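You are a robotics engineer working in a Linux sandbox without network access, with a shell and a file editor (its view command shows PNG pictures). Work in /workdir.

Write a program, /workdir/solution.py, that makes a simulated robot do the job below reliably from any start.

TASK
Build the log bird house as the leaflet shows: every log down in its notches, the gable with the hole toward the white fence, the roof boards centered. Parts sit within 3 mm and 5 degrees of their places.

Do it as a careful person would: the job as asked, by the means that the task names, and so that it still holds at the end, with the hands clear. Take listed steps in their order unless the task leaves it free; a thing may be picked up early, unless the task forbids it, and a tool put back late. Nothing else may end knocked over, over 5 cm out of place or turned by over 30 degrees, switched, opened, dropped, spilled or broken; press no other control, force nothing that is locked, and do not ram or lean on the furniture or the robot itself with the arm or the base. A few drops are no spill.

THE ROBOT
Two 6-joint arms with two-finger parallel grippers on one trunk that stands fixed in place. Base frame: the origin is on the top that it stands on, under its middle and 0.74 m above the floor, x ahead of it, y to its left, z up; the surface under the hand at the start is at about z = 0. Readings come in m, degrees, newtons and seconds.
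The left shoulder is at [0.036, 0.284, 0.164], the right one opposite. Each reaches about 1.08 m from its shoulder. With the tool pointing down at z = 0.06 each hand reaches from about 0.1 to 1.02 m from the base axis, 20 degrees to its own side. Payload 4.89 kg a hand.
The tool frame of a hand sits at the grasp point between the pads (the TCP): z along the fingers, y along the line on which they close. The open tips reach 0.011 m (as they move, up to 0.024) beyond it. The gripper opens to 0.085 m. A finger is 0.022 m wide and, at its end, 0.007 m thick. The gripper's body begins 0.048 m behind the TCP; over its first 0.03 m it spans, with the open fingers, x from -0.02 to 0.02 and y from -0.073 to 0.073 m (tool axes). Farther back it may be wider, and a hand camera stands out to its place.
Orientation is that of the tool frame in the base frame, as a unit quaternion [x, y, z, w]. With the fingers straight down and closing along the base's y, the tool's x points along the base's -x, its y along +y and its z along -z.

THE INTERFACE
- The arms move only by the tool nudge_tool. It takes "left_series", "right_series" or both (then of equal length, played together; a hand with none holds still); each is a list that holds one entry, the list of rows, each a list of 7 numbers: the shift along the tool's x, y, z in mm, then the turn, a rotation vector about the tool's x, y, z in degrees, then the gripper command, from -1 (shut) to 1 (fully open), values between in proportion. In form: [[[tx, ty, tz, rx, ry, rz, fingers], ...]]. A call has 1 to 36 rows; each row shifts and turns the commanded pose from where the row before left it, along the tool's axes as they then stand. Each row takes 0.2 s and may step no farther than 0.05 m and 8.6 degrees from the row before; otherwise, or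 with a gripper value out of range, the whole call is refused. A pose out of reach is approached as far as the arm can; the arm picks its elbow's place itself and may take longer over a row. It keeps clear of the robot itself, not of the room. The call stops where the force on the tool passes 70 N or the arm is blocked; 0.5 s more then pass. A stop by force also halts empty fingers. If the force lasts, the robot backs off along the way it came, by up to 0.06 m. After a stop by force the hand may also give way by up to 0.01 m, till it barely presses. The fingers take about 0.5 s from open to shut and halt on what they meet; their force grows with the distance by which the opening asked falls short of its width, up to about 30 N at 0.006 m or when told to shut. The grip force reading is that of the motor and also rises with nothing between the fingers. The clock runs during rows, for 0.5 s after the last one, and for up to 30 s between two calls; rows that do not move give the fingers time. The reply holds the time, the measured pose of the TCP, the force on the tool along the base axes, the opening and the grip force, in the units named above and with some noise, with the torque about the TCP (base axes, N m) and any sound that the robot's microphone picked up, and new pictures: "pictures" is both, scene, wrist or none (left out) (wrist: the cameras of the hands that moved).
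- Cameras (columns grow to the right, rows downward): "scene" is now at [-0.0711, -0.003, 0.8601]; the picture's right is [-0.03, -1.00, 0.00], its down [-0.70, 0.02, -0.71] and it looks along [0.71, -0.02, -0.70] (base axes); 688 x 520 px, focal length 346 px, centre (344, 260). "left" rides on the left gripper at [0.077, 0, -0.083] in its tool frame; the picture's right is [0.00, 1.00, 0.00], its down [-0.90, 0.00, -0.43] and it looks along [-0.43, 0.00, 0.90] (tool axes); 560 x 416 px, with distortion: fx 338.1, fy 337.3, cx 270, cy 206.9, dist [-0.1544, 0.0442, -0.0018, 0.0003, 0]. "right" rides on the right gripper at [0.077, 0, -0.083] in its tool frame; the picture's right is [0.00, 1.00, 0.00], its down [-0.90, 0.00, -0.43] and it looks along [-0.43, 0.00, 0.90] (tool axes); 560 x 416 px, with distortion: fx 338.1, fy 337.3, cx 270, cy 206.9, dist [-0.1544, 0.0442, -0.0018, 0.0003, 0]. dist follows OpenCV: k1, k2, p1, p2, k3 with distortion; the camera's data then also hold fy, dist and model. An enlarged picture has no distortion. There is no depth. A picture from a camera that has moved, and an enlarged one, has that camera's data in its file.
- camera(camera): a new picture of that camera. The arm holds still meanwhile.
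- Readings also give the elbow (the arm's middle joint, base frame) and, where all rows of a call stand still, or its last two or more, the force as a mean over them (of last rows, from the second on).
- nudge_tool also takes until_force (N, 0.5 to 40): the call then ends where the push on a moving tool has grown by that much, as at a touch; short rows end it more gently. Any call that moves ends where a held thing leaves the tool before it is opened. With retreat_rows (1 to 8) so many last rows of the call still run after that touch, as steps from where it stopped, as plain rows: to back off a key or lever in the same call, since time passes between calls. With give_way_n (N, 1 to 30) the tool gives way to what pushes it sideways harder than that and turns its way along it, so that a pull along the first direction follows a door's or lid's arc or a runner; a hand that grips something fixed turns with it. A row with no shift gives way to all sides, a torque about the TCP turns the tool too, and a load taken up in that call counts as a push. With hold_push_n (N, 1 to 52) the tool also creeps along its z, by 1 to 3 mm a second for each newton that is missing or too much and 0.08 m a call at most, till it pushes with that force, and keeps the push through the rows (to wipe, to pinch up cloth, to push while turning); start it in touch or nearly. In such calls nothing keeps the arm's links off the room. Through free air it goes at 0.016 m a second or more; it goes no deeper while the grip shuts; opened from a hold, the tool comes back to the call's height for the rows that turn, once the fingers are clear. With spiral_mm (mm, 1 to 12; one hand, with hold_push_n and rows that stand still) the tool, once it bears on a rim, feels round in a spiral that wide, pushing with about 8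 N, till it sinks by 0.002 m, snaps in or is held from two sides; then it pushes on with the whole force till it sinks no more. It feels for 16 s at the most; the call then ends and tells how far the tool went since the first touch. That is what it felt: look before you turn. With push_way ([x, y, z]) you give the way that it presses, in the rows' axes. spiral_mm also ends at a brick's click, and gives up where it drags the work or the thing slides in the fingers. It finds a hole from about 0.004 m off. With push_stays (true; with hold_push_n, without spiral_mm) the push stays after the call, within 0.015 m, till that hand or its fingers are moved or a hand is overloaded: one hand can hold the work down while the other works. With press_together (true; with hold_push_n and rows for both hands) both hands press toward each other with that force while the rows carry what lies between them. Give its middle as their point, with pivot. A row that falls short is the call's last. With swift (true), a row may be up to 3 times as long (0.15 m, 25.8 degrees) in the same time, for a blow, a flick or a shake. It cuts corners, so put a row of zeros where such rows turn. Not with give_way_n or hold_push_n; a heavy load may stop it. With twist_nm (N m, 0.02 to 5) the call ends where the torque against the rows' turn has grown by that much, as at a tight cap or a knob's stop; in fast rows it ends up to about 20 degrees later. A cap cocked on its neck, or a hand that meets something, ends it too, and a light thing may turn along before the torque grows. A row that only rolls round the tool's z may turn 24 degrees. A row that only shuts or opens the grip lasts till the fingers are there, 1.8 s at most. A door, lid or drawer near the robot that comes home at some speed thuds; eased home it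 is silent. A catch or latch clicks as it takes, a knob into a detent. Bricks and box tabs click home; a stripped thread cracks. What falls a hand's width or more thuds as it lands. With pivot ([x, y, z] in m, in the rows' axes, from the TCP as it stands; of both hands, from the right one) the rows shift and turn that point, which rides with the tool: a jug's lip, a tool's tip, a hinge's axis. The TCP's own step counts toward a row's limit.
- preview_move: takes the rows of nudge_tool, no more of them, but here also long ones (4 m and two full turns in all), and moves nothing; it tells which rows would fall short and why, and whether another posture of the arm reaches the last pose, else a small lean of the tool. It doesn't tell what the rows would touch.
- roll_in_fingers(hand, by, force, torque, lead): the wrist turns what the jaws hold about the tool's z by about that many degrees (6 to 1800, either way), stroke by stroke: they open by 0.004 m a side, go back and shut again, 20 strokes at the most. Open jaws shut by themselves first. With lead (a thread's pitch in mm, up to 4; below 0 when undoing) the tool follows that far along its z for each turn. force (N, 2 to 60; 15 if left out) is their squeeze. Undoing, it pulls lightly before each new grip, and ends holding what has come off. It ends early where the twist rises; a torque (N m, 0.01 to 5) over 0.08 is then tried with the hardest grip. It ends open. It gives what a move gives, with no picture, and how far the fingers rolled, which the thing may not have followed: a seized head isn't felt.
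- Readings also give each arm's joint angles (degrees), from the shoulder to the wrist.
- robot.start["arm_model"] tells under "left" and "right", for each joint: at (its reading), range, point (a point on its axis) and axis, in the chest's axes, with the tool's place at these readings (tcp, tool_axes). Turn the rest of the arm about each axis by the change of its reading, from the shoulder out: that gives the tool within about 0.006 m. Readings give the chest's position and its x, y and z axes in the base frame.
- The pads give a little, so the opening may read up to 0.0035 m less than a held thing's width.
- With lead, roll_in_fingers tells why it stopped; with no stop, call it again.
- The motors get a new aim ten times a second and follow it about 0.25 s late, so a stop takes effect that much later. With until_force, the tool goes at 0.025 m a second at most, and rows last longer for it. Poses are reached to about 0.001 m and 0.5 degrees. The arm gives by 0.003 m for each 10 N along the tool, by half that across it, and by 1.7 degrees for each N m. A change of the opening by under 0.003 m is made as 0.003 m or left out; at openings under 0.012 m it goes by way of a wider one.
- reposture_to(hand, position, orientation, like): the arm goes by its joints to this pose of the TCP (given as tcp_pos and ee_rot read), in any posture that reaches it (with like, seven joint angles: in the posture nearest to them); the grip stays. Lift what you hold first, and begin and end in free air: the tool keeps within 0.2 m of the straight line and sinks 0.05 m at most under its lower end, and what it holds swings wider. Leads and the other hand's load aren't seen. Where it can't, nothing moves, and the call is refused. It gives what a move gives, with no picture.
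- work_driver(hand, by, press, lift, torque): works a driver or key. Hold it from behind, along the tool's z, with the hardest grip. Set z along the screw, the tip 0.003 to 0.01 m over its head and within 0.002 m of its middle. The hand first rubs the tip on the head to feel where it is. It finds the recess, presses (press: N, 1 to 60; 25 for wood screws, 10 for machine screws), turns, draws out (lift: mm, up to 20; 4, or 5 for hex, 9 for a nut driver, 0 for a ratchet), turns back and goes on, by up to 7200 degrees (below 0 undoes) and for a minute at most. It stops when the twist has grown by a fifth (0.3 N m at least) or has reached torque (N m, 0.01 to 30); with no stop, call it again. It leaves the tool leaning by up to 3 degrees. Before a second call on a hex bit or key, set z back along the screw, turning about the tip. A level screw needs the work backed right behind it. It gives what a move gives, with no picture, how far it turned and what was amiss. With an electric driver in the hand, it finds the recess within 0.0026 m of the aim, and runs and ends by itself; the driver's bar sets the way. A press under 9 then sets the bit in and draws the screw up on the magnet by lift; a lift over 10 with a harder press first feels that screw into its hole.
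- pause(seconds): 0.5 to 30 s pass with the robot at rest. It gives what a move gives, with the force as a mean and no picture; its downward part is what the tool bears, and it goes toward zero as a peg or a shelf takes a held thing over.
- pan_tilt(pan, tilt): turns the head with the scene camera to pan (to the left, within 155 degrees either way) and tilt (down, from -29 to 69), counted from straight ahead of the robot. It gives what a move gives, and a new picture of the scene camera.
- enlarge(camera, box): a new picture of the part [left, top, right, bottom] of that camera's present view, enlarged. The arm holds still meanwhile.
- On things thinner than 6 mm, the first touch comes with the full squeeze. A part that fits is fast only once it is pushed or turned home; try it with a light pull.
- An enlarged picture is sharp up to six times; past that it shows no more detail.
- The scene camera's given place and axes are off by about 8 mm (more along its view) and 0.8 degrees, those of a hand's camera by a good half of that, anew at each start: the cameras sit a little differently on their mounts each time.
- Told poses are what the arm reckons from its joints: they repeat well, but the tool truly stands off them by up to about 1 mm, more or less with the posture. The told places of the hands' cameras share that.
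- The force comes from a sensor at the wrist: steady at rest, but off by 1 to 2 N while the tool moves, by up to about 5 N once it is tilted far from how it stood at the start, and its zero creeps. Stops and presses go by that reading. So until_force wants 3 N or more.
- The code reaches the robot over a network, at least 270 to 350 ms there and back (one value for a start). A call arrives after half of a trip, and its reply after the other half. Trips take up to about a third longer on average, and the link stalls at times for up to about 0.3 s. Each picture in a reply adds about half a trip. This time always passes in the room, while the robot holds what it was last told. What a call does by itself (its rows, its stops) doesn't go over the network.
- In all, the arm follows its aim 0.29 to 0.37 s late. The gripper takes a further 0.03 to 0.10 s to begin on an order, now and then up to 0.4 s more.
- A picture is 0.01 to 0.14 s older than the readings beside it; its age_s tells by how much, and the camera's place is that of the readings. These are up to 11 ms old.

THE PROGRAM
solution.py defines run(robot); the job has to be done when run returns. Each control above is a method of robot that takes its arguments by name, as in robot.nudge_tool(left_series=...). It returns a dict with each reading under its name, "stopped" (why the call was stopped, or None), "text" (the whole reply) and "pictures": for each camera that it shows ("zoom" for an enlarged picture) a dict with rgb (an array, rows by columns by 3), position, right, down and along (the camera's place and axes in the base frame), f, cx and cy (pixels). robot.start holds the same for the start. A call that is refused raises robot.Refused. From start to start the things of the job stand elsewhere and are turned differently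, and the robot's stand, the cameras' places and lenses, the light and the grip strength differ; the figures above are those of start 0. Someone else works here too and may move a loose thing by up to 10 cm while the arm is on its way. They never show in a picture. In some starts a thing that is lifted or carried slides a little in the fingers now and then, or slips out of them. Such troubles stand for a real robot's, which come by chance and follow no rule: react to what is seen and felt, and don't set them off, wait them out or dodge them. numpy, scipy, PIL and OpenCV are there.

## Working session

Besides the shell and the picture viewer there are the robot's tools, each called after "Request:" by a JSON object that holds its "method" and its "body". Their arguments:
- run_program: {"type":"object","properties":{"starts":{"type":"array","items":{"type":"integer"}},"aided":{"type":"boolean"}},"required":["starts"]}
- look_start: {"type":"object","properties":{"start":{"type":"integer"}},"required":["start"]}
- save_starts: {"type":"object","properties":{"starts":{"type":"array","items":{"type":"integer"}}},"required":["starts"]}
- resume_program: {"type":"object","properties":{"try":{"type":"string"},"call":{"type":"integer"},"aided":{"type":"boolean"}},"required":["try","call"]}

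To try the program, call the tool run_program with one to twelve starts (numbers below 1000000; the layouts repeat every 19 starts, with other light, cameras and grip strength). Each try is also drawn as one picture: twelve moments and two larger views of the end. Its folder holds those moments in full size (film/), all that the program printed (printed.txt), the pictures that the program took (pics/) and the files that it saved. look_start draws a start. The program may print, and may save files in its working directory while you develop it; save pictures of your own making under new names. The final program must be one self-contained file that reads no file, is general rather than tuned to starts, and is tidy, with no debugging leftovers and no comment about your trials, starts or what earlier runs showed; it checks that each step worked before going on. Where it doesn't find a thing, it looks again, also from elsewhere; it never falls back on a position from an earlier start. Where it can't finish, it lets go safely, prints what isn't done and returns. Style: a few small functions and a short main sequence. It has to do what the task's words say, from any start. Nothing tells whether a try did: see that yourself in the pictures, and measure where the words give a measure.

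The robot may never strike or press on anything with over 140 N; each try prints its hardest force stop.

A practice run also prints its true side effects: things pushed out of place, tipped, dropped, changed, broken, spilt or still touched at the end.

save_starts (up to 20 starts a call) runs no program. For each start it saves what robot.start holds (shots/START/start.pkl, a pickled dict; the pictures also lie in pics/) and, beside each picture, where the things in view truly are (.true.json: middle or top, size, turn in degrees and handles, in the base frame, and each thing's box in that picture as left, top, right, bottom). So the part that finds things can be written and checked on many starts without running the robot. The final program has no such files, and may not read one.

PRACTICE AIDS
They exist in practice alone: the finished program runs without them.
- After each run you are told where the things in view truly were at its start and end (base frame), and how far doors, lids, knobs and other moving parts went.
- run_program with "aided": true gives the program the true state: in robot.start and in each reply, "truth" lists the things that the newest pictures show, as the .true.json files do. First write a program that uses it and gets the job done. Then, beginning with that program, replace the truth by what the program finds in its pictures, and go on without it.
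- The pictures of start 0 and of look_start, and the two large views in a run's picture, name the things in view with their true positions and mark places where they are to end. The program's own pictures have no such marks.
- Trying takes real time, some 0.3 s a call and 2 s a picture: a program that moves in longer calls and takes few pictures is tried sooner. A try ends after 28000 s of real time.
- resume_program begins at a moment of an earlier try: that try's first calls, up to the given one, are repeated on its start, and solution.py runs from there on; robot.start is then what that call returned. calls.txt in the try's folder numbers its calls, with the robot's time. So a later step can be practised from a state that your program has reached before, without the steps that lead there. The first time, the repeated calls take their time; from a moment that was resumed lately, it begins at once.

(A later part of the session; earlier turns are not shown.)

```bash
cd /workdir; wc -l src/*; cat src/a_geometry.py src/b_vision.py
```

```text
  218 src/a_geometry.py
  170 src/b_vision.py
  157 src/c_robot.py
  117 src/d_arm.py
  154 src/e_plan.py
  207 src/f_find.py
  309 src/g_bench.py
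  177 src/h_choose.py
  238 src/i_work.py
   68 src/j_main.py
 1815 total
"""Builds the log bird house.

The hand cameras find the parts by fitting their shapes to the edges in the pictures. A box model of the
room keeps arms and hands clear and decides which hand takes a part and how. Lengths are in metres.
"""
import collections
import copy
import functools
import itertools

import cv2
import numpy as np
from scipy.ndimage import maximum_filter, minimum_filter
from scipy.optimize import least_squares
from scipy.sparse.csgraph import shortest_path
from scipy.spatial import ConvexHull
from scipy.spatial.transform import Rotation

MM = 0.001
DEG = np.pi / 180
STEP_UNITS = np.repeat([MM, DEG], 3)


class Trouble(Exception):
    """A step that didn't work."""


# ---------------------------------------------------------------- poses (4 x 4 matrices)

def shift(x=0.0, y=0.0, z=0.0):
    pose = np.eye(4)
    pose[:3, 3] = x, y, z
    return pose


def twist(v):
    """The pose of a shift v[:3] and a rotation vector v[3:]."""
    pose = shift(*v[:3])
    pose[:3, :3] = cv2.Rodrigues(np.array(v[3:], float))[0]
    return pose


def untwist(pose):
    return np.r_[pose[:3, 3], Rotation.from_matrix(pose[:3, :3]).as_rotvec()]


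def turn(axis, degrees):
    return twist(np.eye(6)[3 + 'xyz'.index(axis)] * degrees * DEG)


def inv(pose):
    return np.linalg.inv(pose)


def apply(pose, points):
    return points @ pose[:3, :3].T + pose[:3, 3]


def apply_each(poses, points):
    return points @ poses[:, :3, :3].transpose(0, 2, 1) + poses[:, None, :3, 3]


def moved(frame, bodies):
    """Bodies are pairs of a shape and its pose."""
    return [(shape, frame @ pose) for shape, pose in bodies]


def unit(v):
    return v / np.linalg.norm(v, axis=-1, keepdims=True)


def level(pose):
    """The nearest pose that stands upright on the table."""
    return shift(*pose[:2, 3]) @ turn('z', np.arctan2(pose[1, 0], pose[0, 0]) / DEG)


def between(a, b, step):
    """Poses on the straight way from a to b, about a step apart."""
    v = untwist(inv(a) @ b)
    count = 1 + int((np.linalg.norm(v[:3]) + 0.3 * np.linalg.norm(v[3:])) / step)
    return [a @ twist(v * (k + 1) / count) for k in range(count)]


def gap(a, b):
    """Distance and angle (degrees) between two poses."""
    cosine = ((a[:3, :3] * b[:3, :3]).sum() - 1) / 2
    return np.linalg.norm(a[:3, 3] - b[:3, 3]), np.arccos(min(1, max(-1, cosine))) / DEG


# ---------------------------------------------------------------- shapes

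def block(x, y, z):
    """The corners of a box, from its ranges in mm."""
    return np.array(list(itertools.product(x, y, z))) * MM


def slab(outline):
    """The corners of an (x, z) outline in mm that is as thick as a log."""
    return np.array([(x, y, z) for x, z in outline for y in (-10, 10)]) * MM


class Shape:
    """A union of convex solids, with points along its edges and with boxes around it."""

    def __init__(self, solids, step=2.5 * MM, one_box=True):
        self.solids, self.step = solids, step
        groups = [np.concatenate(solids)] if one_box else solids
        self.boxes = [((g.max(0) + g.min(0)) / 2, np.ptp(g, axis=0) / 2) for g in groups]

    def crate(self):
        """The shape of the boxes, with a little to spare."""
        return Shape([middle + (half + 2 * MM) * block(*[(-1000, 1000)] * 3) for middle, half in self.boxes])

    def faces(self):
        faces = [np.unique(ConvexHull(s).equations.round(7), axis=0) for s in self.solids]
        most = max(map(len, faces))
        return np.array([np.r_[f, f[[0] * (most - len(f))]] for f in faces], np.float32)

    def edges(self):
        """Rows of a point, the edge's direction and the normals of the two faces that meet there."""
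        edges = np.array([row for solid in self.solids for row in self.edge_points(ConvexHull(solid))])
        for own, other in ((2, 3), (3, 2)):
            normal = edges[:, own]
            beyond = edges[:, 0] + unit(np.cross(np.cross(normal, edges[:, other]), normal)) * 0.2 * MM
            runs_on = self.holds(beyond - normal * 0.02 * MM) & ~self.holds(beyond + normal * 0.02 * MM)
            edges = edges[~runs_on]
        return edges

    def skin(self):
        """Points on the boxes, about a centimetre apart."""
        points = []
        for middle, half in self.boxes:
            grid = np.array(list(itertools.product(*[np.linspace(-1, 1, 2 + int(h / 0.007)) for h in half])))
            points.append(middle + half * grid[abs(grid).max(1) == 1])
        return np.concatenate(points)

    def edge_points(self, hull):
        for i, neighbours in enumerate(hull.neighbors):
            for j in neighbours[neighbours > i]:
                first, second = hull.equations[[i, j], :3]
                if first @ second < 0.98:
                    a, b = hull.points[np.intersect1d(hull.simplices[i], hull.simplices[j])]
                    count = int(round(np.linalg.norm(b - a) / self.step))
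                    for k in range(count):
                        yield a + (b - a) * (k + 0.5) / count, unit(b - a), first, second

    def heights(self, points):
        return np.tensordot(points.astype(np.float32), self.faces[..., :3], (-1, -1)) + self.faces[..., 3]

    def holds(self, points):
        return (self.heights(points).max(-1) < 0).any(-1)

    def cover(self, points, eye):
        """The share of the way from each point to the eye at which the shape ends; zero where it isn't in the way."""
        near, far = self.heights(points) + 0.05 * MM, self.heights(eye)
        share = near / (near - far + 1e-12)
        enter = np.where(near > 0, np.where(far < 0, share, 2), 0).max(-1)
        leave = np.where(far > 0, np.where(near < 0, share, -1), 1).min(-1)
        return (leave * (enter < leave)).max(-1)


def edges_of(bodies):
    return np.concatenate([shape.edges @ pose[:3, :3].T + np.outer([1, 0, 0, 0], pose[:3, 3]) for shape, pose in bodies])


def log_shape(length, notch, bottom=-11):
    """An eight-sided log along x, with a notch above and below near either end."""
    def piece(*rings):
        return np.array([(x, sy * y, max(sz * z, bottom)) for x, ring in rings for y, z in ring
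                         for sy in (-1, 1) for sz in (-1, 1)]) * MM

    full, eased, neck = [(10, 5.9), (5, 10.8)], [(10, 4.9), (5, 9.8)], [(10, 4.8), (9.2, 5.5)]
    inner, outer, end = notch - 10.6, notch + 10.6, length / 2
    solids = [piece((-inner, eased), (1 - inner, full), (inner - 1, full), (inner, eased))]
    for s in (-1, 1):
        solids.append(piece((s * inner, neck), (s * outer, neck)))
        solids.append(piece((s * outer, eased), (s * (outer + 1), full), (s * (end - 1), full), (s * end, eased)))
    return Shape(solids)


def gable_shape():
    """A gable along x; the origin is in the middle of its base."""
    def roof(x):
        return x, EAVE[1] + (EAVE[0] - x) * np.tan(PITCH * DEG)

    half = [[(84, 0), (84, 18.9), (78.3, 18.9), EAVE, (EAVE[0], 0)],
            [(EAVE[0], 0), EAVE, roof(55.6), (55.6, 0)],
            [(55.6, 5.4), roof(55.6), roof(34.4), (34.4, 5.4)],
            [(34.4, 0), roof(34.4), roof(11.6), (10.6, 60.5), (10.6, 0)]]
    middle = slab([(-10.6, 0), (10.6, 0), (10.6, RIDGE_SEAT), (-10.6, RIDGE_SEAT)])
    return Shape([middle] + [slab([(s * x, z) for x, z in outline]) for outline in half for s in (-1, 1)], one_box=False)


def fence_shape():
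    posts = [block((125.5, 130.5), (y - 2.5, y + 2.5), (22, 38)) for y in range(-75, 76, 25)]
    return Shape([block((125, 131), (-80, 80), (38, 43))] + posts)


EAVE, PITCH, RIDGE_SEAT = (73.9, 12.9), 38.0, 52.5
SHORT, LONG, GABLE = log_shape(150, 45), log_shape(180, 60), gable_shape()
BOARD = Shape([block((-90, 90), (-19, 19), (-4.5, 4.5))])

# The floor's origin is under the middle of the house, and its x points to the fence.
FLOOR = [(Shape([block((-100, 135), (-90, 90), (0, 22))]), shift()), (fence_shape(), shift())]
FLOOR += [(log_shape(180, 60, bottom=0), shift(0, y * MM, 22 * MM)) for y in (-45, 45)]

# A stand's origin is under the middle of its card's lower edge, and the card leans toward its x.
STAND = [(Shape([block((0, 3), (-208, 208), (0, 306))], 8 * MM), shift(z=3 * MM) @ turn('y', 30)),
         (Shape([block((0, 195), (-208, 208), (0, 3))], 8 * MM), shift())]

# The porch rail's origin is under its inner edge; a post stands on it.
RAIL_TOP = [(Shape([block((400, 950), (-162, 0), (89, 90))], 10 * MM), shift())]
RAIL = [(Shape([block((-500, 1500), (-162, 0), (0, 90)), block((950, 1150), (-162, -20), (90, 1000))], one_box=False), shift())]
TABLE = [(Shape([block((-500, 1500), (-1500, 1500), (-500, 0))]), shift())]


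# ---------------------------------------------------------------- pictures

FAINT = 0.05
TONES = np.array([[0.25, 0.25, 0.25], [1, 0, -1], [-0.7, 1.4, -0.7]], np.float32).T


class View:
    """A picture with its camera; screens are the (shape, pose) of what stands before the lens."""

    def __init__(self, picture, mount=np.eye(4), offset=np.zeros(3)):
        self.told = shift(*(picture['position'] + offset))
        axes = np.column_stack([picture['right'], picture['down'], picture['along']])
        self.told[:3, :3] = Rotation.from_matrix(axes).as_matrix()
        self.pose = self.told @ mount
        self.focal = np.array([picture['f'], picture.get('fy', picture['f'])])
        self.centre = np.array([picture['cx'], picture['cy']])
        self.dist = picture.get('dist', np.zeros(5))
        self.rgb = cv2.GaussianBlur(picture['rgb'].astype(np.float32), (0, 0), 0.7)
        self.screens = []

    def project(self, points):
        local = apply(inv(self.pose), points)
        x, y = np.moveaxis(local[..., :2] / np.maximum(local[..., 2:], MM), -1, 0).clip(-1.5, 1.5)
        k1, k2, p1, p2 = self.dist[:4]
        r2 = x * x + y * y
        grow = 1 + k1 * r2 + k2 * r2 * r2
        bent = np.stack([x * grow + 2 * p1 * x * y + p2 * (r2 + 2 * x * x),
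                         y * grow + p1 * (r2 + 2 * y * y) + 2 * p2 * x * y], -1)
        return bent * self.focal + self.centre

    def cells(self, points):
        """The rows and columns of the pixels that show the points."""
        columns, rows = np.moveaxis(self.project(points).round().astype(int).clip(0, np.array(self.rgb.shape[1::-1]) - 1), -1, 0)
        return rows, columns

    def colours(self, pixels):
        return cv2.remap(self.rgb, pixels.astype(np.float32), None, cv2.INTER_LINEAR, borderMode=cv2.BORDER_REPLICATE)

    def shows(self, points, others=()):
        """Which points lie in the picture and behind nothing."""
        pixels = self.project(points)
        seen = ((pixels > 3) & (pixels < np.array(self.rgb.shape[1::-1]) - 4)).all(-1)
        for shape, pose in self.screens + list(others):
            back = inv(pose)
            seen[seen] = shape.cover(apply(back, points[seen]), apply(back, self.pose[:3, 3])) <= 0
        return seen


class Outline:
    """The outline that bodies (shape, pose within the frame) have in a view, and the contrast across it."""

    def __init__(self, view, bodies, frame, others, reach):
        self.view, self.reach = view, reach
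        placed = moved(frame, bodies)
        edges = edges_of(placed)
        facing = np.einsum('nij,nj->ni', edges[:, 2:], unit(view.pose[:3, 3] - edges[:, 0]))
        edges = edges[(facing.min(1) < 0) & (facing.max(1) > 0)]
        outward = unit(edges[:, 2] + edges[:, 3])
        seen = view.shows(edges[:, 0], placed + list(others))
        points, along, outward = edges[seen, 0], edges[seen, 1], outward[seen]
        self.points = apply(inv(frame), points)
        self.pixels = view.project(points)
        normals = unit((view.project(points + along * MM) - self.pixels)[:, ::-1] * (1, -1) + 1e-9)
        self.normals = normals * np.sign(((view.project(points + outward * MM) - self.pixels) * normals).sum(1, keepdims=True))
        self.slopes = np.stack([self.offsets(frame @ twist(step)) for step in np.eye(6) * 1e-4], 1) / 1e-4
        self.contrast = self.measure() if len(points) else np.zeros((0, 4 * reach + 1))

    def offsets(self, frame):
        """How far the outline moves outward, in pixels, with the bodies at another frame."""
        return ((self.view.project(apply(frame, self.points)) - self.pixels) * self.normals).sum(1)

    def measure(self):
        steps = np.arange(-2 * self.reach - 1, 2 * self.reach + 2) / 2
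        rgb = self.view.colours(self.pixels[:, None] + self.normals[:, None] * steps[:, None])
        tones = (rgb[:, 2:] - rgb[:, :-2]) @ TONES
        level = cv2.blur(rgb.mean(-1), (13, 1))[:, 1:-1]
        return np.linalg.norm(tones, axis=-1) / (level + 25)

    def nearest_edges(self, within):
        """For each point the offset to the clearest edge nearby, and how clear that is (0 to 1)."""
        c, rows = self.contrast, np.arange(len(self.contrast))
        steps = np.arange(1 - 2 * self.reach, 2 * self.reach) / 2
        peaks = c[:, 1:-1] * (c[:, 1:-1] >= c[:, :-2]) * (c[:, 1:-1] > c[:, 2:])
        best = (peaks * np.exp(-(steps / within) ** 2) * (abs(steps) <= 1.5 * within)).argmax(1)
        a, b, d = (c[rows, best + k] for k in range(3))
        offset = steps[best] + 0.25 * (a - d) / np.minimum(a - 2 * b + d, -1e-9)
        strength = peaks[rows, best] * (abs(steps[best]) <= 1.5 * within)
        return np.where(strength > 0, offset, 0), strength ** 2 / (strength ** 2 + FAINT ** 2)


def scan(outlines, spread):
    """The step, among a grid over the three widest freedoms, that gathers the most contrast."""
    slopes = np.concatenate([o.slopes for o in outlines])
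    contrast = np.concatenate([o.contrast for o in outlines]).astype(np.float32)
    keep = slice(None, None, 1 + len(slopes) // 700)
    slopes, contrast = slopes[keep], (contrast / (contrast + 3 * FAINT))[keep]
    travel = np.percentile(abs(slopes), 98, axis=0) * spread
    wide = np.argsort(-travel)[:3]
    halves = np.clip(np.ceil(travel[wide] / 1.5), 1, 9).astype(int)
    steps = np.zeros((np.prod(2 * halves + 1), 6))
    steps[:, wide] = list(itertools.product(*[np.linspace(-1, 1, 2 * h + 1) for h in halves])) * spread[wide]
    coarse = (travel[wide] / halves).max()
    contrast = cv2.dilate(contrast, np.ones((1, 2 * int(coarse / 1.5) + 1), np.uint8))
    columns = ((steps @ slopes.T) * 2 + contrast.shape[1] / 2).astype(np.int32).clip(0, contrast.shape[1] - 1)
    best = steps[contrast[np.arange(len(slopes)), columns].sum(1).argmax()]
    narrower = spread.copy()
    narrower[wide] *= np.minimum(1, 2 / halves)
    return best, narrower, coarse


class Fit:
    """The frame, within spread (mm and degrees along its own axes) of a guess, that lays bodies on the pictures' edges.

    match is the share of their outline that has an edge under it; doubt is how loosely each freedom is held.
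    """

    def __init__(self, views, bodies, guess, spread, others=()):
        spread = np.array(spread) * STEP_UNITS
        self.pose, self.match, self.support, self.doubt, self.outlines = guess, 0.0, -np.inf, spread, []
        left, coarse = spread, np.inf
        while coarse > 1.6:
            outlines = [Outline(v, bodies, self.pose, others, 60 if coarse > 4 else 16) for v in views]
            if sum(len(o.points) for o in outlines) < 20:
                return
            step, left, coarse = scan(outlines, left)
            self.pose = self.pose @ twist(step)
        for within in (2.5, 1.8, 1.2, 1.2):
            self.outlines = [Outline(v, bodies, self.pose, others, 5) for v in views]
            self.settle(within, untwist(inv(guess) @ self.pose), spread)

    def settle(self, within, strayed, spread):
        slopes = np.concatenate([o.slopes for o in self.outlines])
        offsets, clear = np.concatenate([o.nearest_edges(within) for o in self.outlines], 1)
        step = np.zeros(6)
        for _ in range(4):
            weights = clear / (1 + ((offsets - slopes @ step) / (within / 2)) ** 2)
            normal = slopes.T @ (slopes * weights[:, None]) / 2 + np.diag(spread ** -2.0)
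            step = np.linalg.solve(normal, slopes.T @ (weights * offsets) / 2 - strayed / spread ** 2)
        self.pose = self.pose @ twist(step)
        self.covariance = inv(normal)
        self.doubt = np.sqrt(np.diag(self.covariance))
        self.hits = clear * (abs(offsets - slopes @ step) < 1)
        self.match = self.hits.sum() / max(len(offsets), 20)
        self.support = (self.hits - 0.5).sum()


def calibrate(views, frame):
    """How the camera truly sits on its mount, and the floor's frame, from views of the floor."""
    usual = np.r_[(4.5, 4.5, 4.5, 0.45, 0.45, 0.45) * STEP_UNITS, (50, 50, 0.7, 0.2, 0.2, 10) * STEP_UNITS]
    x = np.zeros(12)

    def misses(x):
        floor = frame @ twist(x[6:])
        return np.r_[x / usual, np.ravel([weigh @ untwist(inv(told @ twist(x[:6]) @ seen) @ floor) for told, seen, weigh in sightings])]

    for spread in (20, 8, 4):
        sightings = []
        for view in views:
            view.pose = view.told @ twist(x[:6])
            fit = Fit([view], FLOOR, frame @ twist(x[6:]), spread * np.array([1, 1, 0.6, 0.06, 0.06, 0.15]))
            if fit.match > 0.45:
                noise = 4 * fit.covariance + np.diag(((0.5, 0.5, 0.5, 0.15, 0.15, 0.1) * STEP_UNITS) ** 2)
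                sightings.append((view.told, inv(view.pose) @ fit.pose, inv(np.linalg.cholesky(noise))))
        x = least_squares(misses, x, loss='soft_l1', x_scale=usual).x
        print('calibration', len(sightings), abs(misses(x)[12:]).reshape(-1, 6).max(1), x / np.tile(STEP_UNITS, 2))  #D
    if (abs(misses(x)[12:]).reshape(-1, 6).max(1) < 3).sum() < max(4, len(views) - 1):
        raise Trouble('the views of the floor do not agree')
    return twist(x[:6]), level(frame @ twist(x[6:]))
```

```bash
cd /workdir; cat src/i_work.py src/j_main.py
```

```text
# ---------------------------------------------------------------- taking, passing and placing

ROLLED_WIDTHS = {0: 0.02, 45: 0.0224, 90: 0.0216, 135: 0.0224}
FEELING = [shift(x * MM, y * MM) for x, y in ((0, 0), (0, 0), (1.3, 0), (-1.3, 0), (0, 0.9), (0, -0.9))]


def close_on(arm, grasp, tool):
    """Moves the open fingers in and shuts them. Where they don't get the part, they go back."""
    start, opening = arm.pose, arm.asked
    blocked = arm.follow(tool, pace=0.3, until_force=6)
    if not blocked:
        arm.grip(0)
    print('    width %.1f' % (arm.width / MM), blocked)  #D
    if blocked or abs(arm.width - grasp.width * MM) > 3.5 * MM:
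        arm.grip(opening)
        arm.follow(start, pace=0.5)
        raise Trouble(f'the {arm.side} hand missed its part')


def likely_holds(arm, pinch, fresh):
    """Guesses at the held part's pose about the pinch, each with its spread and a handicap.

    The part may have slid down or pivoted; in a fresh hold it may also be rolled, or held far along itself.
    """
    kind, expected = arm.part.kind, inv(pinch) @ arm.pose @ arm.hold
    slides = np.arange((-7 if fresh else 3) * MM, max(4 * MM, -apply(expected, kind.corners)[:, 2].min()), 5 * MM)
    rolls = [roll for roll, width in ROLLED_WIDTHS.items() if abs(arm.width - width) < 1.3 * MM and fresh and kind.is_round]
    for along, roll in itertools.product(range(-72, 73, 18) if fresh else [0], rolls or [0]):
        pose = expected @ shift(along * MM) @ turn('x', roll)
        yield pose, (9, 1.5, 0.5, 0.1, 0.15, 1), abs(along) / 8
        for slide, pivot in itertools.product(slides, (0.15, 14)):
            yield shift(z=slide) @ pose, (9, 1.5, 2.5, 0.1, pivot, 1), abs(along) / 8 + 6 + pivot / 4


def see_hold(arm, fresh=False):
    """Measures how the part sits in the fingers, and returns the view."""
    view = arm.look()
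    if not arm.part:
        raise Trouble(f'the part slipped out of the {arm.side} hand')
    kind = arm.part.kind
    tilt = np.arcsin(arm.hold[2, 0] * np.sign(arm.hold[0, 0])) / DEG
    pinch, options = arm.pose @ shift(z=fingertip(arm.width)) @ turn('y', -tilt), []
    for pose, spread, handicap in likely_holds(arm, pinch, fresh):
        fit = Fit([view], [(kind.shape, pose)], pinch, spread)
        options.append((fit.support - handicap, fit, inv(arm.pose) @ fit.pose @ pose))
    _, fit, hold = max(options, key=lambda option: option[0])
    print('    held %.2f w %.1f' % (fit.match, arm.width / MM), untwist(inv(arm.hold) @ hold) / STEP_UNITS, np.sort([o[0] for o in options])[::-1][:4].round())  #D
    note('held', view, [fit])  #D
    if fit.match < (0.45 if fresh else 0.3):
        raise Trouble(f'the {kind.name} is not seen in the fingers as it should be')
    arm.hold = hold
    return view


def approach(bench, arm, part, tool):
    """Brings the tool to a pose that is given in a part's frame, and measures how the part lies if it shows from there."""
    part.penalty += 2
    bench.take_turn(arm)
    bench.travel(arm, part.pose @ tool)
    part.pose = find_again([arm.look()], part, bench.bodies([part]))
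    if part.pose is None:
        bench.loose.remove(part)
        raise Trouble(f'the {part.kind.name} is not where it was')
    arm.follow(part.pose @ tool)


def take(bench, arm, part, lean, grasp):
    """Grips a part and lifts it."""
    print('  take', arm.side, part.kind.name, xyyaw(part.pose), descr(part.kind, grasp), 'lean %d' % np.degrees(np.arcsin(lean[2, 1])))  #D
    above = lean @ shift(*grasp.way * TAKE_RISE) @ grasp.tool
    arm.asked = (grasp.width + TAKE_SPARE) * MM
    approach(bench, arm, part, above)
    part.tried.append(part.pose @ lean @ grasp.tool)
    close_on(arm, grasp, part.tried[-1])
    bench.loose.remove(part)
    arm.part, arm.hold = part, inv(grasp.tool)
    arm.follow(shift(z=TAKE_RISE) @ arm.pose if part.perched else part.pose @ above, pace=0.5)
    see_hold(arm, fresh=True)


def drag(bench, part, stands, arm, touch, move):
    """Presses the fingertips on a part that can't be gripped where it lies, and draws it nearer."""
    print('  drag', arm.side, part.kind.name, xyyaw(part.pose), move[:3, 3] / MM, touch[:3, 2])  #D
    bench.park(stands)
    bench.clear_hands()
    rise, arm.asked = shift(z=TAKE_RISE), 0
    touch = inv(part.pose) @ touch
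    approach(bench, arm, part, inv(part.pose) @ rise @ part.pose @ touch)
    blocked = arm.follow(shift(z=6 * MM) @ part.pose @ touch, pace=0.3, until_force=6)
    if not blocked and arm.follow(shift(z=-7 * MM) @ part.pose @ touch, pace=0.05, until_force=3):
        pressing = shift(z=-1.2 * MM) @ arm.pose
        print('    touch', (inv(part.pose @ touch) @ arm.pose)[:3, 3] / MM, arm.force)  #D
        arm.follow(pressing, move @ pressing, pace=0.3)
        print('    dragged', arm.force)  #D
    arm.follow(rise @ arm.pose, pace=0.5)
    bench.take_stock([part.pose[:3, 3] + move[:3, 3] / 2])


def hand_over(bench, giver, places):
    """Passes a part that is held on its side to the other hand, which takes it upright."""
    taker, kind = bench.other(giver), giver.part.kind
    frame, flip, grasp = choose_meeting(bench, giver, places)
    print('  hand over', giver.side, frame[:3, 3], descr(kind, grasp))  #D
    back = shift(z=-MEET_RISE)
    bench.take_turn(giver)
    bench.travel(giver, frame @ inv(giver.hold))
    see_hold(giver)
    tool = giver.pose @ giver.hold @ flip @ grasp.tool
    taker.asked = (grasp.width + MEET_SPARE) * MM
    bench.travel(taker, tool @ back)
    close_on(taker, grasp, tool)
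    giver.grip(giver.width + MEET_SPARE * MM)
    taker.part, taker.hold, giver.part = giver.part, inv(grasp.tool), None
    giver.follow(giver.pose @ back, pace=0.5)
    bench.take_turn(taker)
    see_hold(taker, fresh=True)
    return taker


def see_house(bench, view, others):
    """Measures where the house stands, as this view has it."""
    fit = Fit([view], bench.house(), level(bench.floor), (5, 5, 0.7, 0.15, 0.15, 2), others)
    print('    house %.2f' % fit.match, xyyaw(fit.pose), (untwist(inv(level(fit.pose)) @ fit.pose) / STEP_UNITS)[2:5])  #D
    note('house', view, [fit])  #D
    if fit.match < 0.35:
        raise Trouble('the house is not seen where it should be')
    bench.floor = fit.pose


def put(bench, arm, place, flip):
    """Lowers the held part into its place, by sight and then by touch, and lets go of it."""
    def tools(*heights):
        return [bench.floor @ place.above(height * MM) @ aside @ flip @ inv(arm.hold) for height in heights]

    print('  put', arm.side, place.name, (place.pose[:3, 3] / MM).round())  #D
    aside = shift()
    bench.take_turn(arm)
    bench.travel(arm, *tools(PUT_RISE / MM))
    for aside in FEELING:
        for _ in range(4):
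            see_house(bench, see_hold(arm), [(place.kind.shape, arm.pose @ arm.hold)])
            if max(gap(arm.pose, *tools(16)) / np.array([2 * MM, 1])) < 1:
                break
            arm.follow(*tools(16), pace=0.15)
        jammed = arm.play(tools(16, 16, *np.linspace(14.5, 2.5, 9)), until_force=4)
        print('    down', jammed, 'short %.1f' % (untwist(inv(bench.floor @ place.release) @ arm.measured @ arm.hold)[2] / MM), arm.force)  #D
        if not jammed:
            break
        arm.follow(*tools(16), pace=0.15)
    else:
        raise Trouble(f'the {place.name} does not go down')
    arm.play(tools(1.2, 0))
    print('    home short %.1f' % (untwist(inv(bench.floor @ place.release) @ arm.measured @ arm.hold)[2] / MM), arm.force)  #D
    arm.grip(arm.width + PUT_SPARE * MM)
    arm.part = None
    arm.follow(bench.floor @ place.release @ shift(z=PUT_RISE) @ flip @ inv(arm.hold), pace=0.3)
    view = arm.look()
    see_house(bench, view, [(place.kind.shape, bench.floor @ place.pose)])
    bench.built.append(place)
    if not bench.sits([view], place):
        bench.review(bench.find_house())


def lay_down(arm, tool):
    """Lowers the held part toward a pose of the tool till it touches, and lets go of it."""
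    arm.follow(tool, pace=0.3, until_force=5)
    arm.grip(arm.width + TAKE_SPARE * MM)
    arm.part = None
    arm.follow(shift(z=TAKE_RISE) @ arm.pose, pace=0.5)


def set_down(bench, arm):
    """Lays the held part on a free spot of the table, and returns that spot."""
    frame = choose_spot(bench, arm)
    print('  set down', xyyaw(frame))  #D
    bench.take_turn(arm)
    bench.travel(arm, shift(z=TAKE_RISE) @ frame @ inv(arm.hold))
    lay_down(arm, frame @ inv(arm.hold))
    return frame[:3, 3]


def clear_way(bench, hemmed, places):
    """Moves a part that the house would hem in before its turn comes. Tells whether it did."""
    for part in (part for part, cost in hemmed.items() if cost > 6 and bench.clearings < 8):
        print('  near', part.kind.name, xyyaw(part.pose), round(hemmed[part], 1))  #D
        choice = any_grasp(bench, part)[1]
        pull = None if choice else choose_drag(bench, part, 0.015)
        if pull:
            bench.clearings += 1
            drag(bench, part, *pull)
            return True
        if choice and not part.kind.is_round and part.kind is not places[0].kind:
            bench.clearings += 1
            bench.park(choice[0])
            take(bench, *choice[1:])
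            bench.take_stock([set_down(bench, choice[1])])
            return True
    return False


def draw_out(bench, places):
    """Drags a part for one of the places, as none can be gripped."""
    parts = sorted((part for part in bench.loose if any(map(part.fits, places))), key=lambda part: part.penalty)
    for part in parts:
        pull = choose_drag(bench, part)
        if pull:
            return drag(bench, part, *pull)
    raise Trouble(f'no {places[0].kind.name} ' + ('can be reached' if parts else 'is found'))


def fill(bench):
    """Brings a part to its place in the leaflet's next step, or to where it is easier to take. Tells whether there was one."""
    places = next(filter(None, ([place for place in step if place not in bench.built] for step in STEPS)), None)
    if not places:
        bench.review(bench.find_house())
        return False
    print(places[0].name, 'call', ROBOT._n)  #D
    dump(bench, 'state%d.pkl' % ROBOT._n)  #D
    hemmed = hemmed_in(bench)
    if clear_way(bench, hemmed, places):
        return True
    choice = choose_part(bench, places, hemmed)
    if choice is None:
        draw_out(bench, places)
        return True
    stands, arm, *choice = choice
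    bench.park(stands)
    take(bench, arm, *choice)
    if held_grasp(arm).way[0, 2] < 0.98:
        arm = hand_over(bench, arm, places)
    choice = choose_place(bench, arm, places)
    if choice:
        put(bench, arm, *choice)
    else:
        bench.take_stock([set_down(bench, arm)])
    return True


# ---------------------------------------------------------------- the job

def survey(bench):
    bench.find_stands()
    bench.find_floor()
    bench.set_cameras()
    bench.find_stands()
    bench.homes = list(bench.stands)
    bench.take_stock([])
    dump(bench)  #D


def empty_hands(bench):
    """Sets down what the hands still hold, and returns the spots."""
    return [set_down(bench, arm) for arm in bench.arms if arm.part]


def recover(bench):
    """Looks the house and the table over after a mishap."""
    spots = [arm.pose[:3, 3] for arm in bench.arms if gap(arm.pose, arm.rest)[0] > 0.02 and not arm.part]
    views = bench.find_house()
    bench.take_stock(spots + empty_hands(bench))
    bench.review(views)


def persist(bench, job, remedy):
    """Repeats a job while it has something left to do and the house keeps growing; a mishap calls for the remedy."""
    upset, tries = False, collections.Counter()
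    while tries[len(bench.built)] < 12:
        tries[len(bench.built)] += 1
        try:
            if upset:
                remedy(bench)
            upset = False
            if not job(bench):
                return
        except Trouble as trouble:
            print(f'Looking again: {trouble}.')
            upset = True
    raise Trouble('too many tries have failed')


def build(bench):
    persist(bench, survey, Bench.clear_hands)
    persist(bench, fill, recover)


def let_go(bench):
    for arm in bench.arms:
        if arm.part:
            lay_down(arm, shift(z=-arm.pose[2, 3]) @ arm.pose)


def put_stands_back(bench):
    bench.park(bench.homes)


def run(robot):
    bench = Bench(robot)
    for stage in (build, empty_hands, let_go, put_stands_back, Bench.clear_hands):
        try:
            stage(bench)
        except (Trouble, robot.Refused) as trouble:
            print(f'Stopped: {trouble}.')
    missing = [place.name for place in bench.open_places()]
    print('Not done: ' + ', '.join(missing) + '.' if missing else 'The bird house is built.')
```

```bash
cd /workdir; cat src/c_robot.py src/d_arm.py src/e_plan.py
```

```text
# ---------------------------------------------------------------- the robot's build

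SIDES = {'left': 1, 'right': -1}
WIDE_OPEN = 0.085
DOWN = np.diag([-1.0, 1.0, -1.0, 1.0])
LENS = shift(0.077, 0, -0.083) @ turn('y', -25.5) @ turn('z', 90)
WRIST, UPPER_ARM, FOREARM = 0.242, 0.425, 0.392
UP = np.array([0.0, 0.0, 1.0])
PLENTY = 0.03

PALM = Shape([block((-20, 20), (-73, 73), (-90, -48)), block((-55, -30), (-18, 18), (-127, -88)),
              block((35, 102), (-18, 18), (-125, -78))], one_box=False)


def pointing(x, y, z, yaw=0, tilt=0, lean=0):
    """A tool's pose; with no tilt or lean its fingers point straight down."""
    return shift(x, y, z) @ turn('z', yaw) @ turn('y', tilt) @ turn('x', lean) @ DOWN


def fingertip(width):
    """How far the tips reach beyond the tool's origin."""
    return np.sqrt(0.057 ** 2 - (width / 2 - 0.0055) ** 2) - 0.0327


@functools.lru_cache(None)
def fingers(millimetres):
    half, tip = millimetres / 2, fingertip(millimetres * MM) / MM
    pieces = (11, 8, 0, 10), (14, 13, 10, 22), (14, 19, 22, 34), (17, 33, 34, tip + 48)
    return Shape([block((-broad, broad), (s * half, s * (half + thick)), (tip - near, tip - far))
                  for broad, thick, near, far in pieces for s in (-1, 1)], one_box=False)


@functools.lru_cache(None)
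def finger_screen(millimetres):
    """A little more than what the fingers hide from a camera."""
    half, tip = millimetres / 2, fingertip(millimetres * MM) / MM
    pads = [np.r_[block((-13, 13), (s * (half - 1.5), s * (half + 11)), (tip + 2,)),
                  block((-16, 16), (s * (half - 1.5), s * (half + 19)), (tip - 40,))] for s in (-1, 1)]
    knuckles = [np.r_[block((-17, 17), (s * (half - 1.5), s * (half + 27)), (tip - 35,)),
                      block((-22, 22), (s * 4, s * 73), (-52, -90))] for s in (-1, 1)]
    return Shape(pads + knuckles)


def arm_axes(side, place, way):
    """The arm's base and wrist, and its directions ahead, inward and along the wrist, for a tool's place and z."""
    s = SIDES[side]
    base, wrist = np.array([0.06, 0.42 * s, 0.164]), place - WRIST * way
    x, y, _ = (wrist - base).T
    heading = np.arctan2(y, x) + s * np.arcsin(np.minimum(0.134 / np.hypot(x, y), 1))
    ahead = np.column_stack([np.cos(heading), np.sin(heading), 0 * x])
    leftward = np.cross(UP, ahead)
    return base, wrist, ahead, -s * leftward, unit(np.cross(way, leftward))


def rolls(side, poses):
    """The angle of the last joint."""
    x, z = poses[:, :3, 0], poses[:, :3, 2]
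    along = arm_axes(side, poses[:, :3, 3], z)[4]
    return np.arctan2((x * np.cross(z, along)).sum(1), -(x * along).sum(1))


def links(side, poses):
    """The arm's links as capsules (from, to, radius) for tool poses, and how far within easy reach these are."""
    z = poses[:, :3, 2]
    base, wrist, ahead, inward, along = arm_axes(side, poses[:, :3, 3], z)
    hinge = wrist - 0.1 * along
    out, up = ((hinge - base) * ahead).sum(1), hinge[:, 2] - base[2]
    span = np.hypot(out, up)
    lean = np.arctan2(out, up) - np.arccos(np.minimum((UPPER_ARM ** 2 + span ** 2 - FOREARM ** 2) / (2 * UPPER_ARM * span), 1))
    upper = ahead * np.sin(lean)[:, None] + UP * np.cos(lean)[:, None]
    shoulder = base + 0.138 * inward
    elbow = base + 0.007 * inward + UPPER_ARM * upper
    below = 0.03 * (ahead * np.cos(lean)[:, None] - UP * np.sin(lean)[:, None])
    corners = [shoulder + below + way * 0.036 * inward for way in (-1, 1)]
    bulge = shoulder + 0.405 * upper
    capsules = [(corner, corner + 0.44 * upper, 0.032) for corner in corners]
    capsules += [(bulge + 0.008 * inward, bulge + 0.028 * inward, 0.085)]
    capsules += [(shoulder, shoulder + 0.42 * upper, 0.058), (shoulder - 0.1 * inward, shoulder + 0.04 * inward, 0.06),
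                 (elbow - 0.025 * inward, elbow + 0.17 * inward, 0.058), (elbow, hinge - 0.127 * inward, 0.038),
                 (hinge - 0.165 * inward, hinge, 0.04), (hinge - 0.035 * along, wrist, 0.04),
                 (wrist - 0.037 * z, wrist + 0.117 * z, 0.04)]
    limits = [span - 0.3, 2 * (0.808 - span), 0.1 * (168 * DEG - abs(rolls(side, poses))),
              0.3 * (0.93 - abs((z * inward).sum(1))), 0.2 * (along[:, 2] + 0.8), 0.2 * ((along * ahead).sum(1) + 0.1)]
    return capsules, np.min(limits, 0)


def blend(side, a, b, shares):
    """Poses on the way from a to b; the last joint turns evenly and so stays in its range."""
    ends = np.array([a, b])
    weights = np.column_stack([1 - shares, shares])
    place, z, roll = weights @ ends[:, :3, 3], unit(weights @ ends[:, :3, 2]), weights @ rolls(side, ends)[:, None]
    along = arm_axes(side, place, z)[4]
    x = np.sin(roll) * np.cross(z, along) - np.cos(roll) * along
    poses = np.tile(np.eye(4), (len(shares), 1, 1))
    poses[:, :3] = np.stack([x, np.cross(z, x), z, place], -1)
    return poses


# ---------------------------------------------------------------- clearances

def boxes_of(bodies):
    """Obstacles are rounded boxes: the way into their frame, their half sizes and their rounding."""
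    return [(inv(pose @ shift(*middle)), half, 0.0) for shape, pose in bodies for middle, half in shape.boxes]


def capsule_box(a, b, radius):
    pose = shift(*(a + b) / 2)
    pose[:3, :3] = np.linalg.svd((b - a)[None])[2].T
    return inv(pose), np.array([np.linalg.norm(b - a) / 2, 0, 0]), radius


def hand_boxes(pose, width):
    return boxes_of([(PALM, pose), (fingers(round(width / MM)), pose)])


def arm_boxes(side, pose, width):
    return [capsule_box(a[0], b[0], radius) for a, b, radius in links(side, pose[None])[0]] + hand_boxes(pose, width)


def clearance(clouds, boxes, plenty=PLENTY + 0.01):
    """For each cloud of points its least distance from the boxes, up to a distance that is plenty."""
    least = np.full(len(clouds), plenty, float)
    if not boxes:
        return least
    backs, halves, radii = (np.array(column, np.float32) for column in zip(*boxes))

    def distances(points, k):
        beyond = abs(backs[k, :3, :3] @ points + backs[k, :3, 3:]) - halves[k, :, None]
        return np.sqrt((np.maximum(beyond, 0) ** 2).sum(1)) + np.minimum(beyond.max(1), 0) - radii[k, None]

    clouds = clouds.astype(np.float32).transpose(0, 2, 1)
    middles = clouds.mean(2)
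    sizes = np.sqrt(((clouds - middles[..., None]) ** 2).sum(1).max(1))
    near, cloud = np.nonzero(distances(middles.T, slice(None)) - sizes < plenty)
    for part in (slice(first, first + 500) for first in range(0, len(near), 500)):
        np.minimum.at(least, cloud[part], distances(clouds[cloud[part]], near[part]).min(1))
    return least


def shape_clearance(shape, poses, boxes):
    return clearance(apply_each(poses, shape.skin), boxes)


def arm_clearance(side, poses, boxes):
    """The room that is left around the arm and the palm, beyond what they need; below zero where out of reach."""
    capsules, room = links(side, poses)
    room = np.minimum(room, PLENTY)
    for a, b, radius in capsules:
        left = room > -0.02
        shares = np.linspace(0, 1, 2 + int(np.linalg.norm(b[0] - a[0]) / 0.02))[:, None]
        points = a[left, None] + (b - a)[left, None] * shares
        room[left] = np.minimum(room[left], clearance(points, boxes, radius + 0.04) - radius - 0.007)
    left = room > -0.02
    room[left] = np.minimum(room[left], shape_clearance(PALM, poses[left], boxes) - 0.007)
    return room


# ---------------------------------------------------------------- an arm

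class Arm:
    """One arm: its moves, its camera and what it holds (part, at the pose hold within the tool's frame)."""

    def __init__(self, robot, side):
        self.robot, self.side = robot, side
        self.rest = pointing(0.48, 0.28 * SIDES[side], 0.5)
        self.mount, self.offset, self.bias = np.eye(4), np.zeros(3), np.zeros(3)
        self.asked = WIDE_OPEN
        self.part = self.hold = None
        self.read(robot.start)
        self.pose = self.measured

    def read(self, reply):
        self.measured = shift(*(reply[self.side + '_tcp_pos'] + self.bias))
        self.measured[:3, :3] = Rotation.from_quat(reply[self.side + '_ee_rot']).as_matrix()
        self.width = reply[self.side + '_gripper_width']
        if self.width < 0.01:
            self.part = None
        self.force = np.array(reply[self.side + '_contact_force'])  #D

    def nudge(self, steps, **options):
        rows = [[*map(float, step / STEP_UNITS), 2 * self.asked / WIDE_OPEN - 1] for step in steps]
        return self.robot.nudge_tool(**{self.side + '_series': [rows]}, **options)

    def play(self, poses, **options):
        """Runs through the poses, one to a row. Tells why it stopped short, if it did."""
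        for first in range(0, len(poses), 36):
            chain = [self.pose, *poses[first:first + 36]]
            reply = self.nudge([untwist(inv(a) @ b) for a, b in zip(chain, chain[1:])], pictures='none', **options)
            self.read(reply)
            self.pose = self.measured if reply['stopped'] or gap(self.measured, chain[-1])[0] > 0.012 else chain[-1]
            if reply['stopped']:
                return reply['stopped']
        return None

    def rows_to(self, start, goal, pace):
        """Poses from start to goal that begin and end gently."""
        fine = blend(self.side, start, goal, np.linspace(0, 1, 13))
        count = int(np.ceil(12 * max(effort(a, b, pace) for a, b in zip(fine, fine[1:])) + 1.05))
        weights = np.r_[0.3, 0.7, np.ones(count - 3), 0.7, 0.3] if count > 2 else np.ones(count)
        return list(blend(self.side, start, goal, np.cumsum(weights) / weights.sum()))

    def follow(self, *goals, pace=1.0, **options):
        stops = [self.pose, *goals]
        return self.play([pose for a, b in zip(stops, stops[1:]) for pose in self.rows_to(a, b, pace)], **options)

    def grip(self, opening):
        self.asked = min(opening, WIDE_OPEN)
        self.play([self.pose])

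    def look(self):
        """A view from the hand. Its camera's place tells the tool's pose more steadily than the readings do."""
        reply = self.nudge([np.zeros(6)], pictures='wrist')
        view = View(reply['pictures'][self.side], self.mount, self.offset)
        self.pose = view.told @ inv(LENS)
        self.bias = self.pose[:3, 3] - reply[self.side + '_tcp_pos']
        self.read(reply)
        view.screens = [(finger_screen(round(self.width / MM)), self.pose)]
        return view

    def boxes(self, pose):
        load = [(self.part.kind.shape, pose @ self.hold)] if self.part else []
        return arm_boxes(self.side, pose, self.width) + boxes_of(load)

    def room(self, poses, boxes):
        """The room that is left around the arm, its fingers and what they hold."""
        room = arm_clearance(self.side, poses, boxes)
        near = room > -0.02
        tips = shape_clearance(fingers(round(max(self.asked, self.width) / MM)), poses[near], boxes)
        if self.part:
            tips = np.minimum(tips, shape_clearance(self.part.kind.shape, poses[near] @ self.hold, boxes))
        room[near] = np.minimum(room[near], tips - 3 * MM)
        return room

    def route(self, goal, boxes):
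        """The stops on a good way to a goal; where the usual stops don't do, others around both ends are tried."""
        stops, chance = [self.pose, goal, self.rest], np.random.default_rng(0)
        for end in (self.pose, goal):
            stops += [shift(z=rise) @ end for rise in (0.04, 0.1, 0.18)]
            for turned in blend(self.side, shift(z=0.04) @ end, self.rest, np.array([0.15, 0.35, 0.6])):
                stops += [turned, shift(*(turned - end)[:3, 3]) @ end]
        way = self.way_through(np.array(stops), boxes)
        for size in () if way else np.linspace(0.1, 1, 60):
            for end in (self.pose, goal):
                stops.append(shift(*size * chance.normal((0, 0, 0.1), 0.07)) @ end @ twist(np.r_[0, 0, 0, size * chance.normal(0, 0.35, 3)]))
        return way or self.way_through(np.array(stops), boxes)

    def way_through(self, stops, boxes):
        """The way from the first stop to the second that is short and well clear of the boxes; empty if there is none."""
        rooms = self.room(stops, boxes)
        free = (rooms > 0) | (np.arange(len(stops)) < 2)
        stops, rooms, angles = stops[free], rooms[free], rolls(self.side, stops[free])
        rows = np.array([[effort(a, b, 1) for a in stops] for b in stops]) + abs(angles - angles[:, None]) / (16 * DEG)
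        costs, known = 3 + rows, set()
        while len(known) < 500:
            before, way = shortest_path(costs, directed=False, indices=1, return_predecessors=True)[1], [0]
            while before[way[-1]] >= 0:
                way.append(before[way[-1]])
            legs = {(min(leg), max(leg)) for leg in zip(way, way[1:])} - known
            if not legs:
                return list(stops[way[1:]])
            for i, j in legs:
                room = self.room(blend(self.side, stops[i], stops[j], np.linspace(0, 1, 4 + int(2 * rows[i, j]))), boxes)
                passable = room.min() > min(0, rooms[[i, j]].min() - 2 * MM)
                costs[i, j] = costs[j, i] = passable * (3 + rows[i, j] * (1 + 6 * np.mean((1 - room / PLENTY) ** 2)))
            known |= legs
        return []


def effort(a, b, pace):
    """How many rows it takes from one pose to another."""
    distance, angle = gap(a, b)
    return max(distance / (0.045 * pace), angle / 8)


# ---------------------------------------------------------------- parts, their places and the ways to hold them

TILTS = 0, -8, 8, -16, 16, -25, 25, -35, 35, -45, 45, -55, 55
GRASP = np.dtype([('tool', float, (4, 4)), ('way', float, 3), ('width', int), ('cost', float)])


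class Kind:
    """What the parts of one kind share: a shape, the turns that leave it the same, its rests on a table, and grasps.

    A hold is (roll about x, width, height of the line that the tool aims at, how far below it the tips reach,
    offsets along x, cost), in degrees and mm. Each is tried with the tool tilted about its closing line.
    Grasps from which the camera sees the mark count as better. A round part follows fingers that lean,
    and how it is rolled shows only from close by.
    """

    def __init__(self, name, shape, tint, turns, mark, holds, is_round=False):
        self.name, self.shape, self.tint, self.is_round = name, shape, tint, is_round
        self.rolls = (0, 90, 45, 135) if is_round else (0,)
        self.turns = np.array([shift()] + [turn(axis, 180) for axis in turns])
        self.corners = np.concatenate(shape.solids)
        self.spine = np.linspace(-0.95, 0.95, 9)[:, None] * (self.corners[:, 0].max(), 0, 0) + UP * (self.corners[:, 2].min() + 4.5 * MM)
        self.rests = [self.rest(roll) for roll in sorted({hold[0] for hold in holds}, key=abs)]
        grasps = []
        for roll, width, height, reach, offsets, cost in holds:
            for offset, tilt in itertools.product(offsets, TILTS):
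                beyond = (reach - 11 * np.sin(abs(tilt) * DEG)) / np.cos(tilt * DEG)
                tool = shift(offset * MM, 0, height * MM) @ turn('x', roll) @ turn('y', tilt) @ DOWN
                tool = tool @ shift(z=beyond * MM - fingertip(width * MM))
                x, y, z = apply(inv(tool @ LENS), np.array(mark) * MM)
                awkward = (tilt / 25) ** 2 + (offset / 30) ** 2 + max(-tilt / 12, 0) ** 2 + 3 * (abs(y) > 0.55 * z)
                grasps.append((tool, turn('x', roll)[:3, 2], width, cost + awkward))
        grasps = np.rec.array(grasps, GRASP)
        self.grasps = grasps[shape_clearance(PALM, grasps.tool, boxes_of([(shape, shift())])) > 5 * MM]

    def rest(self, roll):
        """The pose in which it lies on the table, rolled by so many degrees."""
        return shift(z=-apply(turn('x', roll), self.corners)[:, 2].min()) @ turn('x', roll)

    def lying(self, pose):
        """The nearest pose in which it lies on the table."""
        rest = max(self.rests, key=lambda rest: rest[2, :3] @ pose[2, :3])
        return level(pose @ inv(rest)) @ rest


def log_kind(name, shape, notch):
    offsets = [o for o in (0, -10, 10, -20, 20, -30, 30, -42, 42) if abs(o) < notch - 12] + [-notch - 20, notch + 20]
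    holds = [(0, 20, 0, reach, offsets, cost) for reach, cost in ((8.3, 0), (5.3, 1), (2.5, 3))]
    return Kind(name, shape, 'wood', 'xyz', (10 - notch, 0, 8), holds, is_round=True)


SHORT_LOG, LONG_LOG = log_kind('short log', SHORT, 45), log_kind('long log', LONG, 60)
GABLE_END = Kind('gable', GABLE, 'wood', 'z', (-76, 0, 15),
                 [(0, 20, 30, 10, (0, -12, 12, -24, 24, -36, 36), 0), (90, 60, 30, 5, (-11, 11), 0), (-90, 60, 30, 5, (-11, 11), 0)])
ROOF_BOARD = Kind('roof board', BOARD, 'green', 'xyz', (-90, 0, 4),
                  [(0, 38, 0, 1.5, (0, -10, 10, -20, 20, -30, 30, -45, 45, -60, 60), 0)])
KINDS = SHORT_LOG, LONG_LOG, GABLE_END, ROOF_BOARD


class Part:
    """A loose part. A perched one may lie on other things; hole tells for a gable whether it is the one with the hole."""

    def __init__(self, kind, pose, match, perched=False):
        self.kind, self.pose, self.match, self.perched = kind, pose, match, perched
        self.hole, self.ring, self.penalty, self.tried = None, None, 0, []

    @property
    def body(self):
        return self.kind.shape, self.pose

    @property
    def spine(self):
        return apply(self.pose, self.kind.spine)

    def fits(self, place):
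        return self.kind is place.kind and self.hole == place.hole

    def matches(self, other):
        return other.kind is self.kind and min(np.linalg.norm(self.spine - spine, axis=1).max() for spine in (other.spine, other.spine[::-1])) < 0.03

    def runs_into(self, bodies):
        return clearance(self.spine[None], boxes_of(bodies))[0] < 2 * MM

    def might_be(self, other):
        """Whether two notes can tell of one and the same part."""
        return self.kind.tint == other.kind.tint and abs(self.pose[:3, 0] @ other.pose[:3, 0]) > 0.9 and self.runs_into([other.body])


class Place:
    """Where a part belongs on the floor; the fingers let go of it at release, and it comes down to there with a slant."""

    def __init__(self, name, kind, pose, release=shift(), slant=0.0, hole=None):
        self.name, self.kind, self.pose, self.release, self.slant, self.hole = name, kind, pose, pose @ release, slant, hole

    def above(self, height):
        return self.release @ shift(0, self.slant * min(height, 8 * MM), height)

    def holds(self, pose):
        """Whether a part at a pose on the floor sits in this place."""
        spines = apply_each(pose @ self.kind.turns, self.kind.spine)
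        return np.linalg.norm(spines - apply(self.pose, self.kind.spine), axis=2).max(1).min() < 3 * MM


def leaflet_steps():
    """The places, step by step as on the leaflet."""
    steps = []
    for layer in range(3):
        z = (33 + 22 * layer) * MM
        steps.append([Place(f'short log in layer {layer + 1}', SHORT_LOG, shift(x * MM, 0, z) @ turn('z', 90)) for x in (60, -60)])
        steps.append([Place(f'long log in layer {layer + 1}', LONG_LOG, shift(0, y * MM, z + 11 * MM)) for y in (45, -45)])
    top = shift(z=88 * MM)
    steps.append([Place(name, GABLE_END, top @ shift(x * MM) @ turn('z', 90), hole=x > 0)
                  for name, x in (('gable with the hole', 60), ('plain gable', -60))])
    steps.append([Place('ridge log', LONG_LOG, top @ shift(z=(RIDGE_SEAT + 5.5) * MM))])
    slopes = [top @ turn('z', side) @ shift(0, -EAVE[0] * MM, EAVE[1] * MM) @ turn('x', PITCH) for side in (0, 180)]
    steps.append([Place('lower roof board', ROOF_BOARD, s @ shift(0, 19 * MM, 4.5 * MM), shift(0, 1.2 * MM, 0.3 * MM), 0.5) for s in slopes])
    steps.append([Place('upper roof board', ROOF_BOARD, s @ shift(0, 57 * MM, 4.5 * MM), shift(0, 6.5 * MM, 7.5 * MM)) for s in slopes])
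    return steps


STEPS = leaflet_steps()


def cramp(side, frames, grasps, boxes, spare, rise):
    """A cost for how cramped grasps of parts at frames are, with fingers that open by spare and rise; inf where they won't do."""
    tools, ways = frames @ grasps.tool, (frames[..., :3, :3] @ grasps.way[..., None])[..., 0]
    widths = np.broadcast_to(grasps.width, ways.shape[:-1])
    room = np.where(tools[..., 2, 2] < -0.45, PLENTY, -1.0)
    for width, distance in itertools.product(set(widths.flat), (0, rise / 2, rise)):
        left = (room > 0) & (widths == width)
        poses = tools[left]
        poses[:, :3, 3] += ways[left] * distance
        tips = np.where(links(side, poses)[1] > 0, PLENTY, -1.0)
        tips[tips > 0] = shape_clearance(fingers(width + spare), poses[tips > 0], boxes) - 0.8 * MM
        room[left] = np.minimum(room[left], tips * 8)
        if (tips > 0).any():
            left &= room > 0
            room[left] = np.minimum(room[left], arm_clearance(side, poses[tips > 0], boxes))
    return np.where(room > 0, 2 * (1 - room / 0.015).clip(0) ** 2, np.inf)


def cheapest(costs, further, bound=np.inf):
    """The least sum, if under a bound, of the costs and of further ones that are slow to work out, and its index."""
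    order, best = np.argsort(costs), None
    for first in range(0, len(order), 80):
        batch = order[first:first + 80]
        batch = batch[costs[batch] < bound]
        if not len(batch):
            break
        totals = costs[batch] + further(batch)
        if totals.min() < bound:
            bound, best = totals.min(), batch[totals.argmin()]
    return bound, best
```

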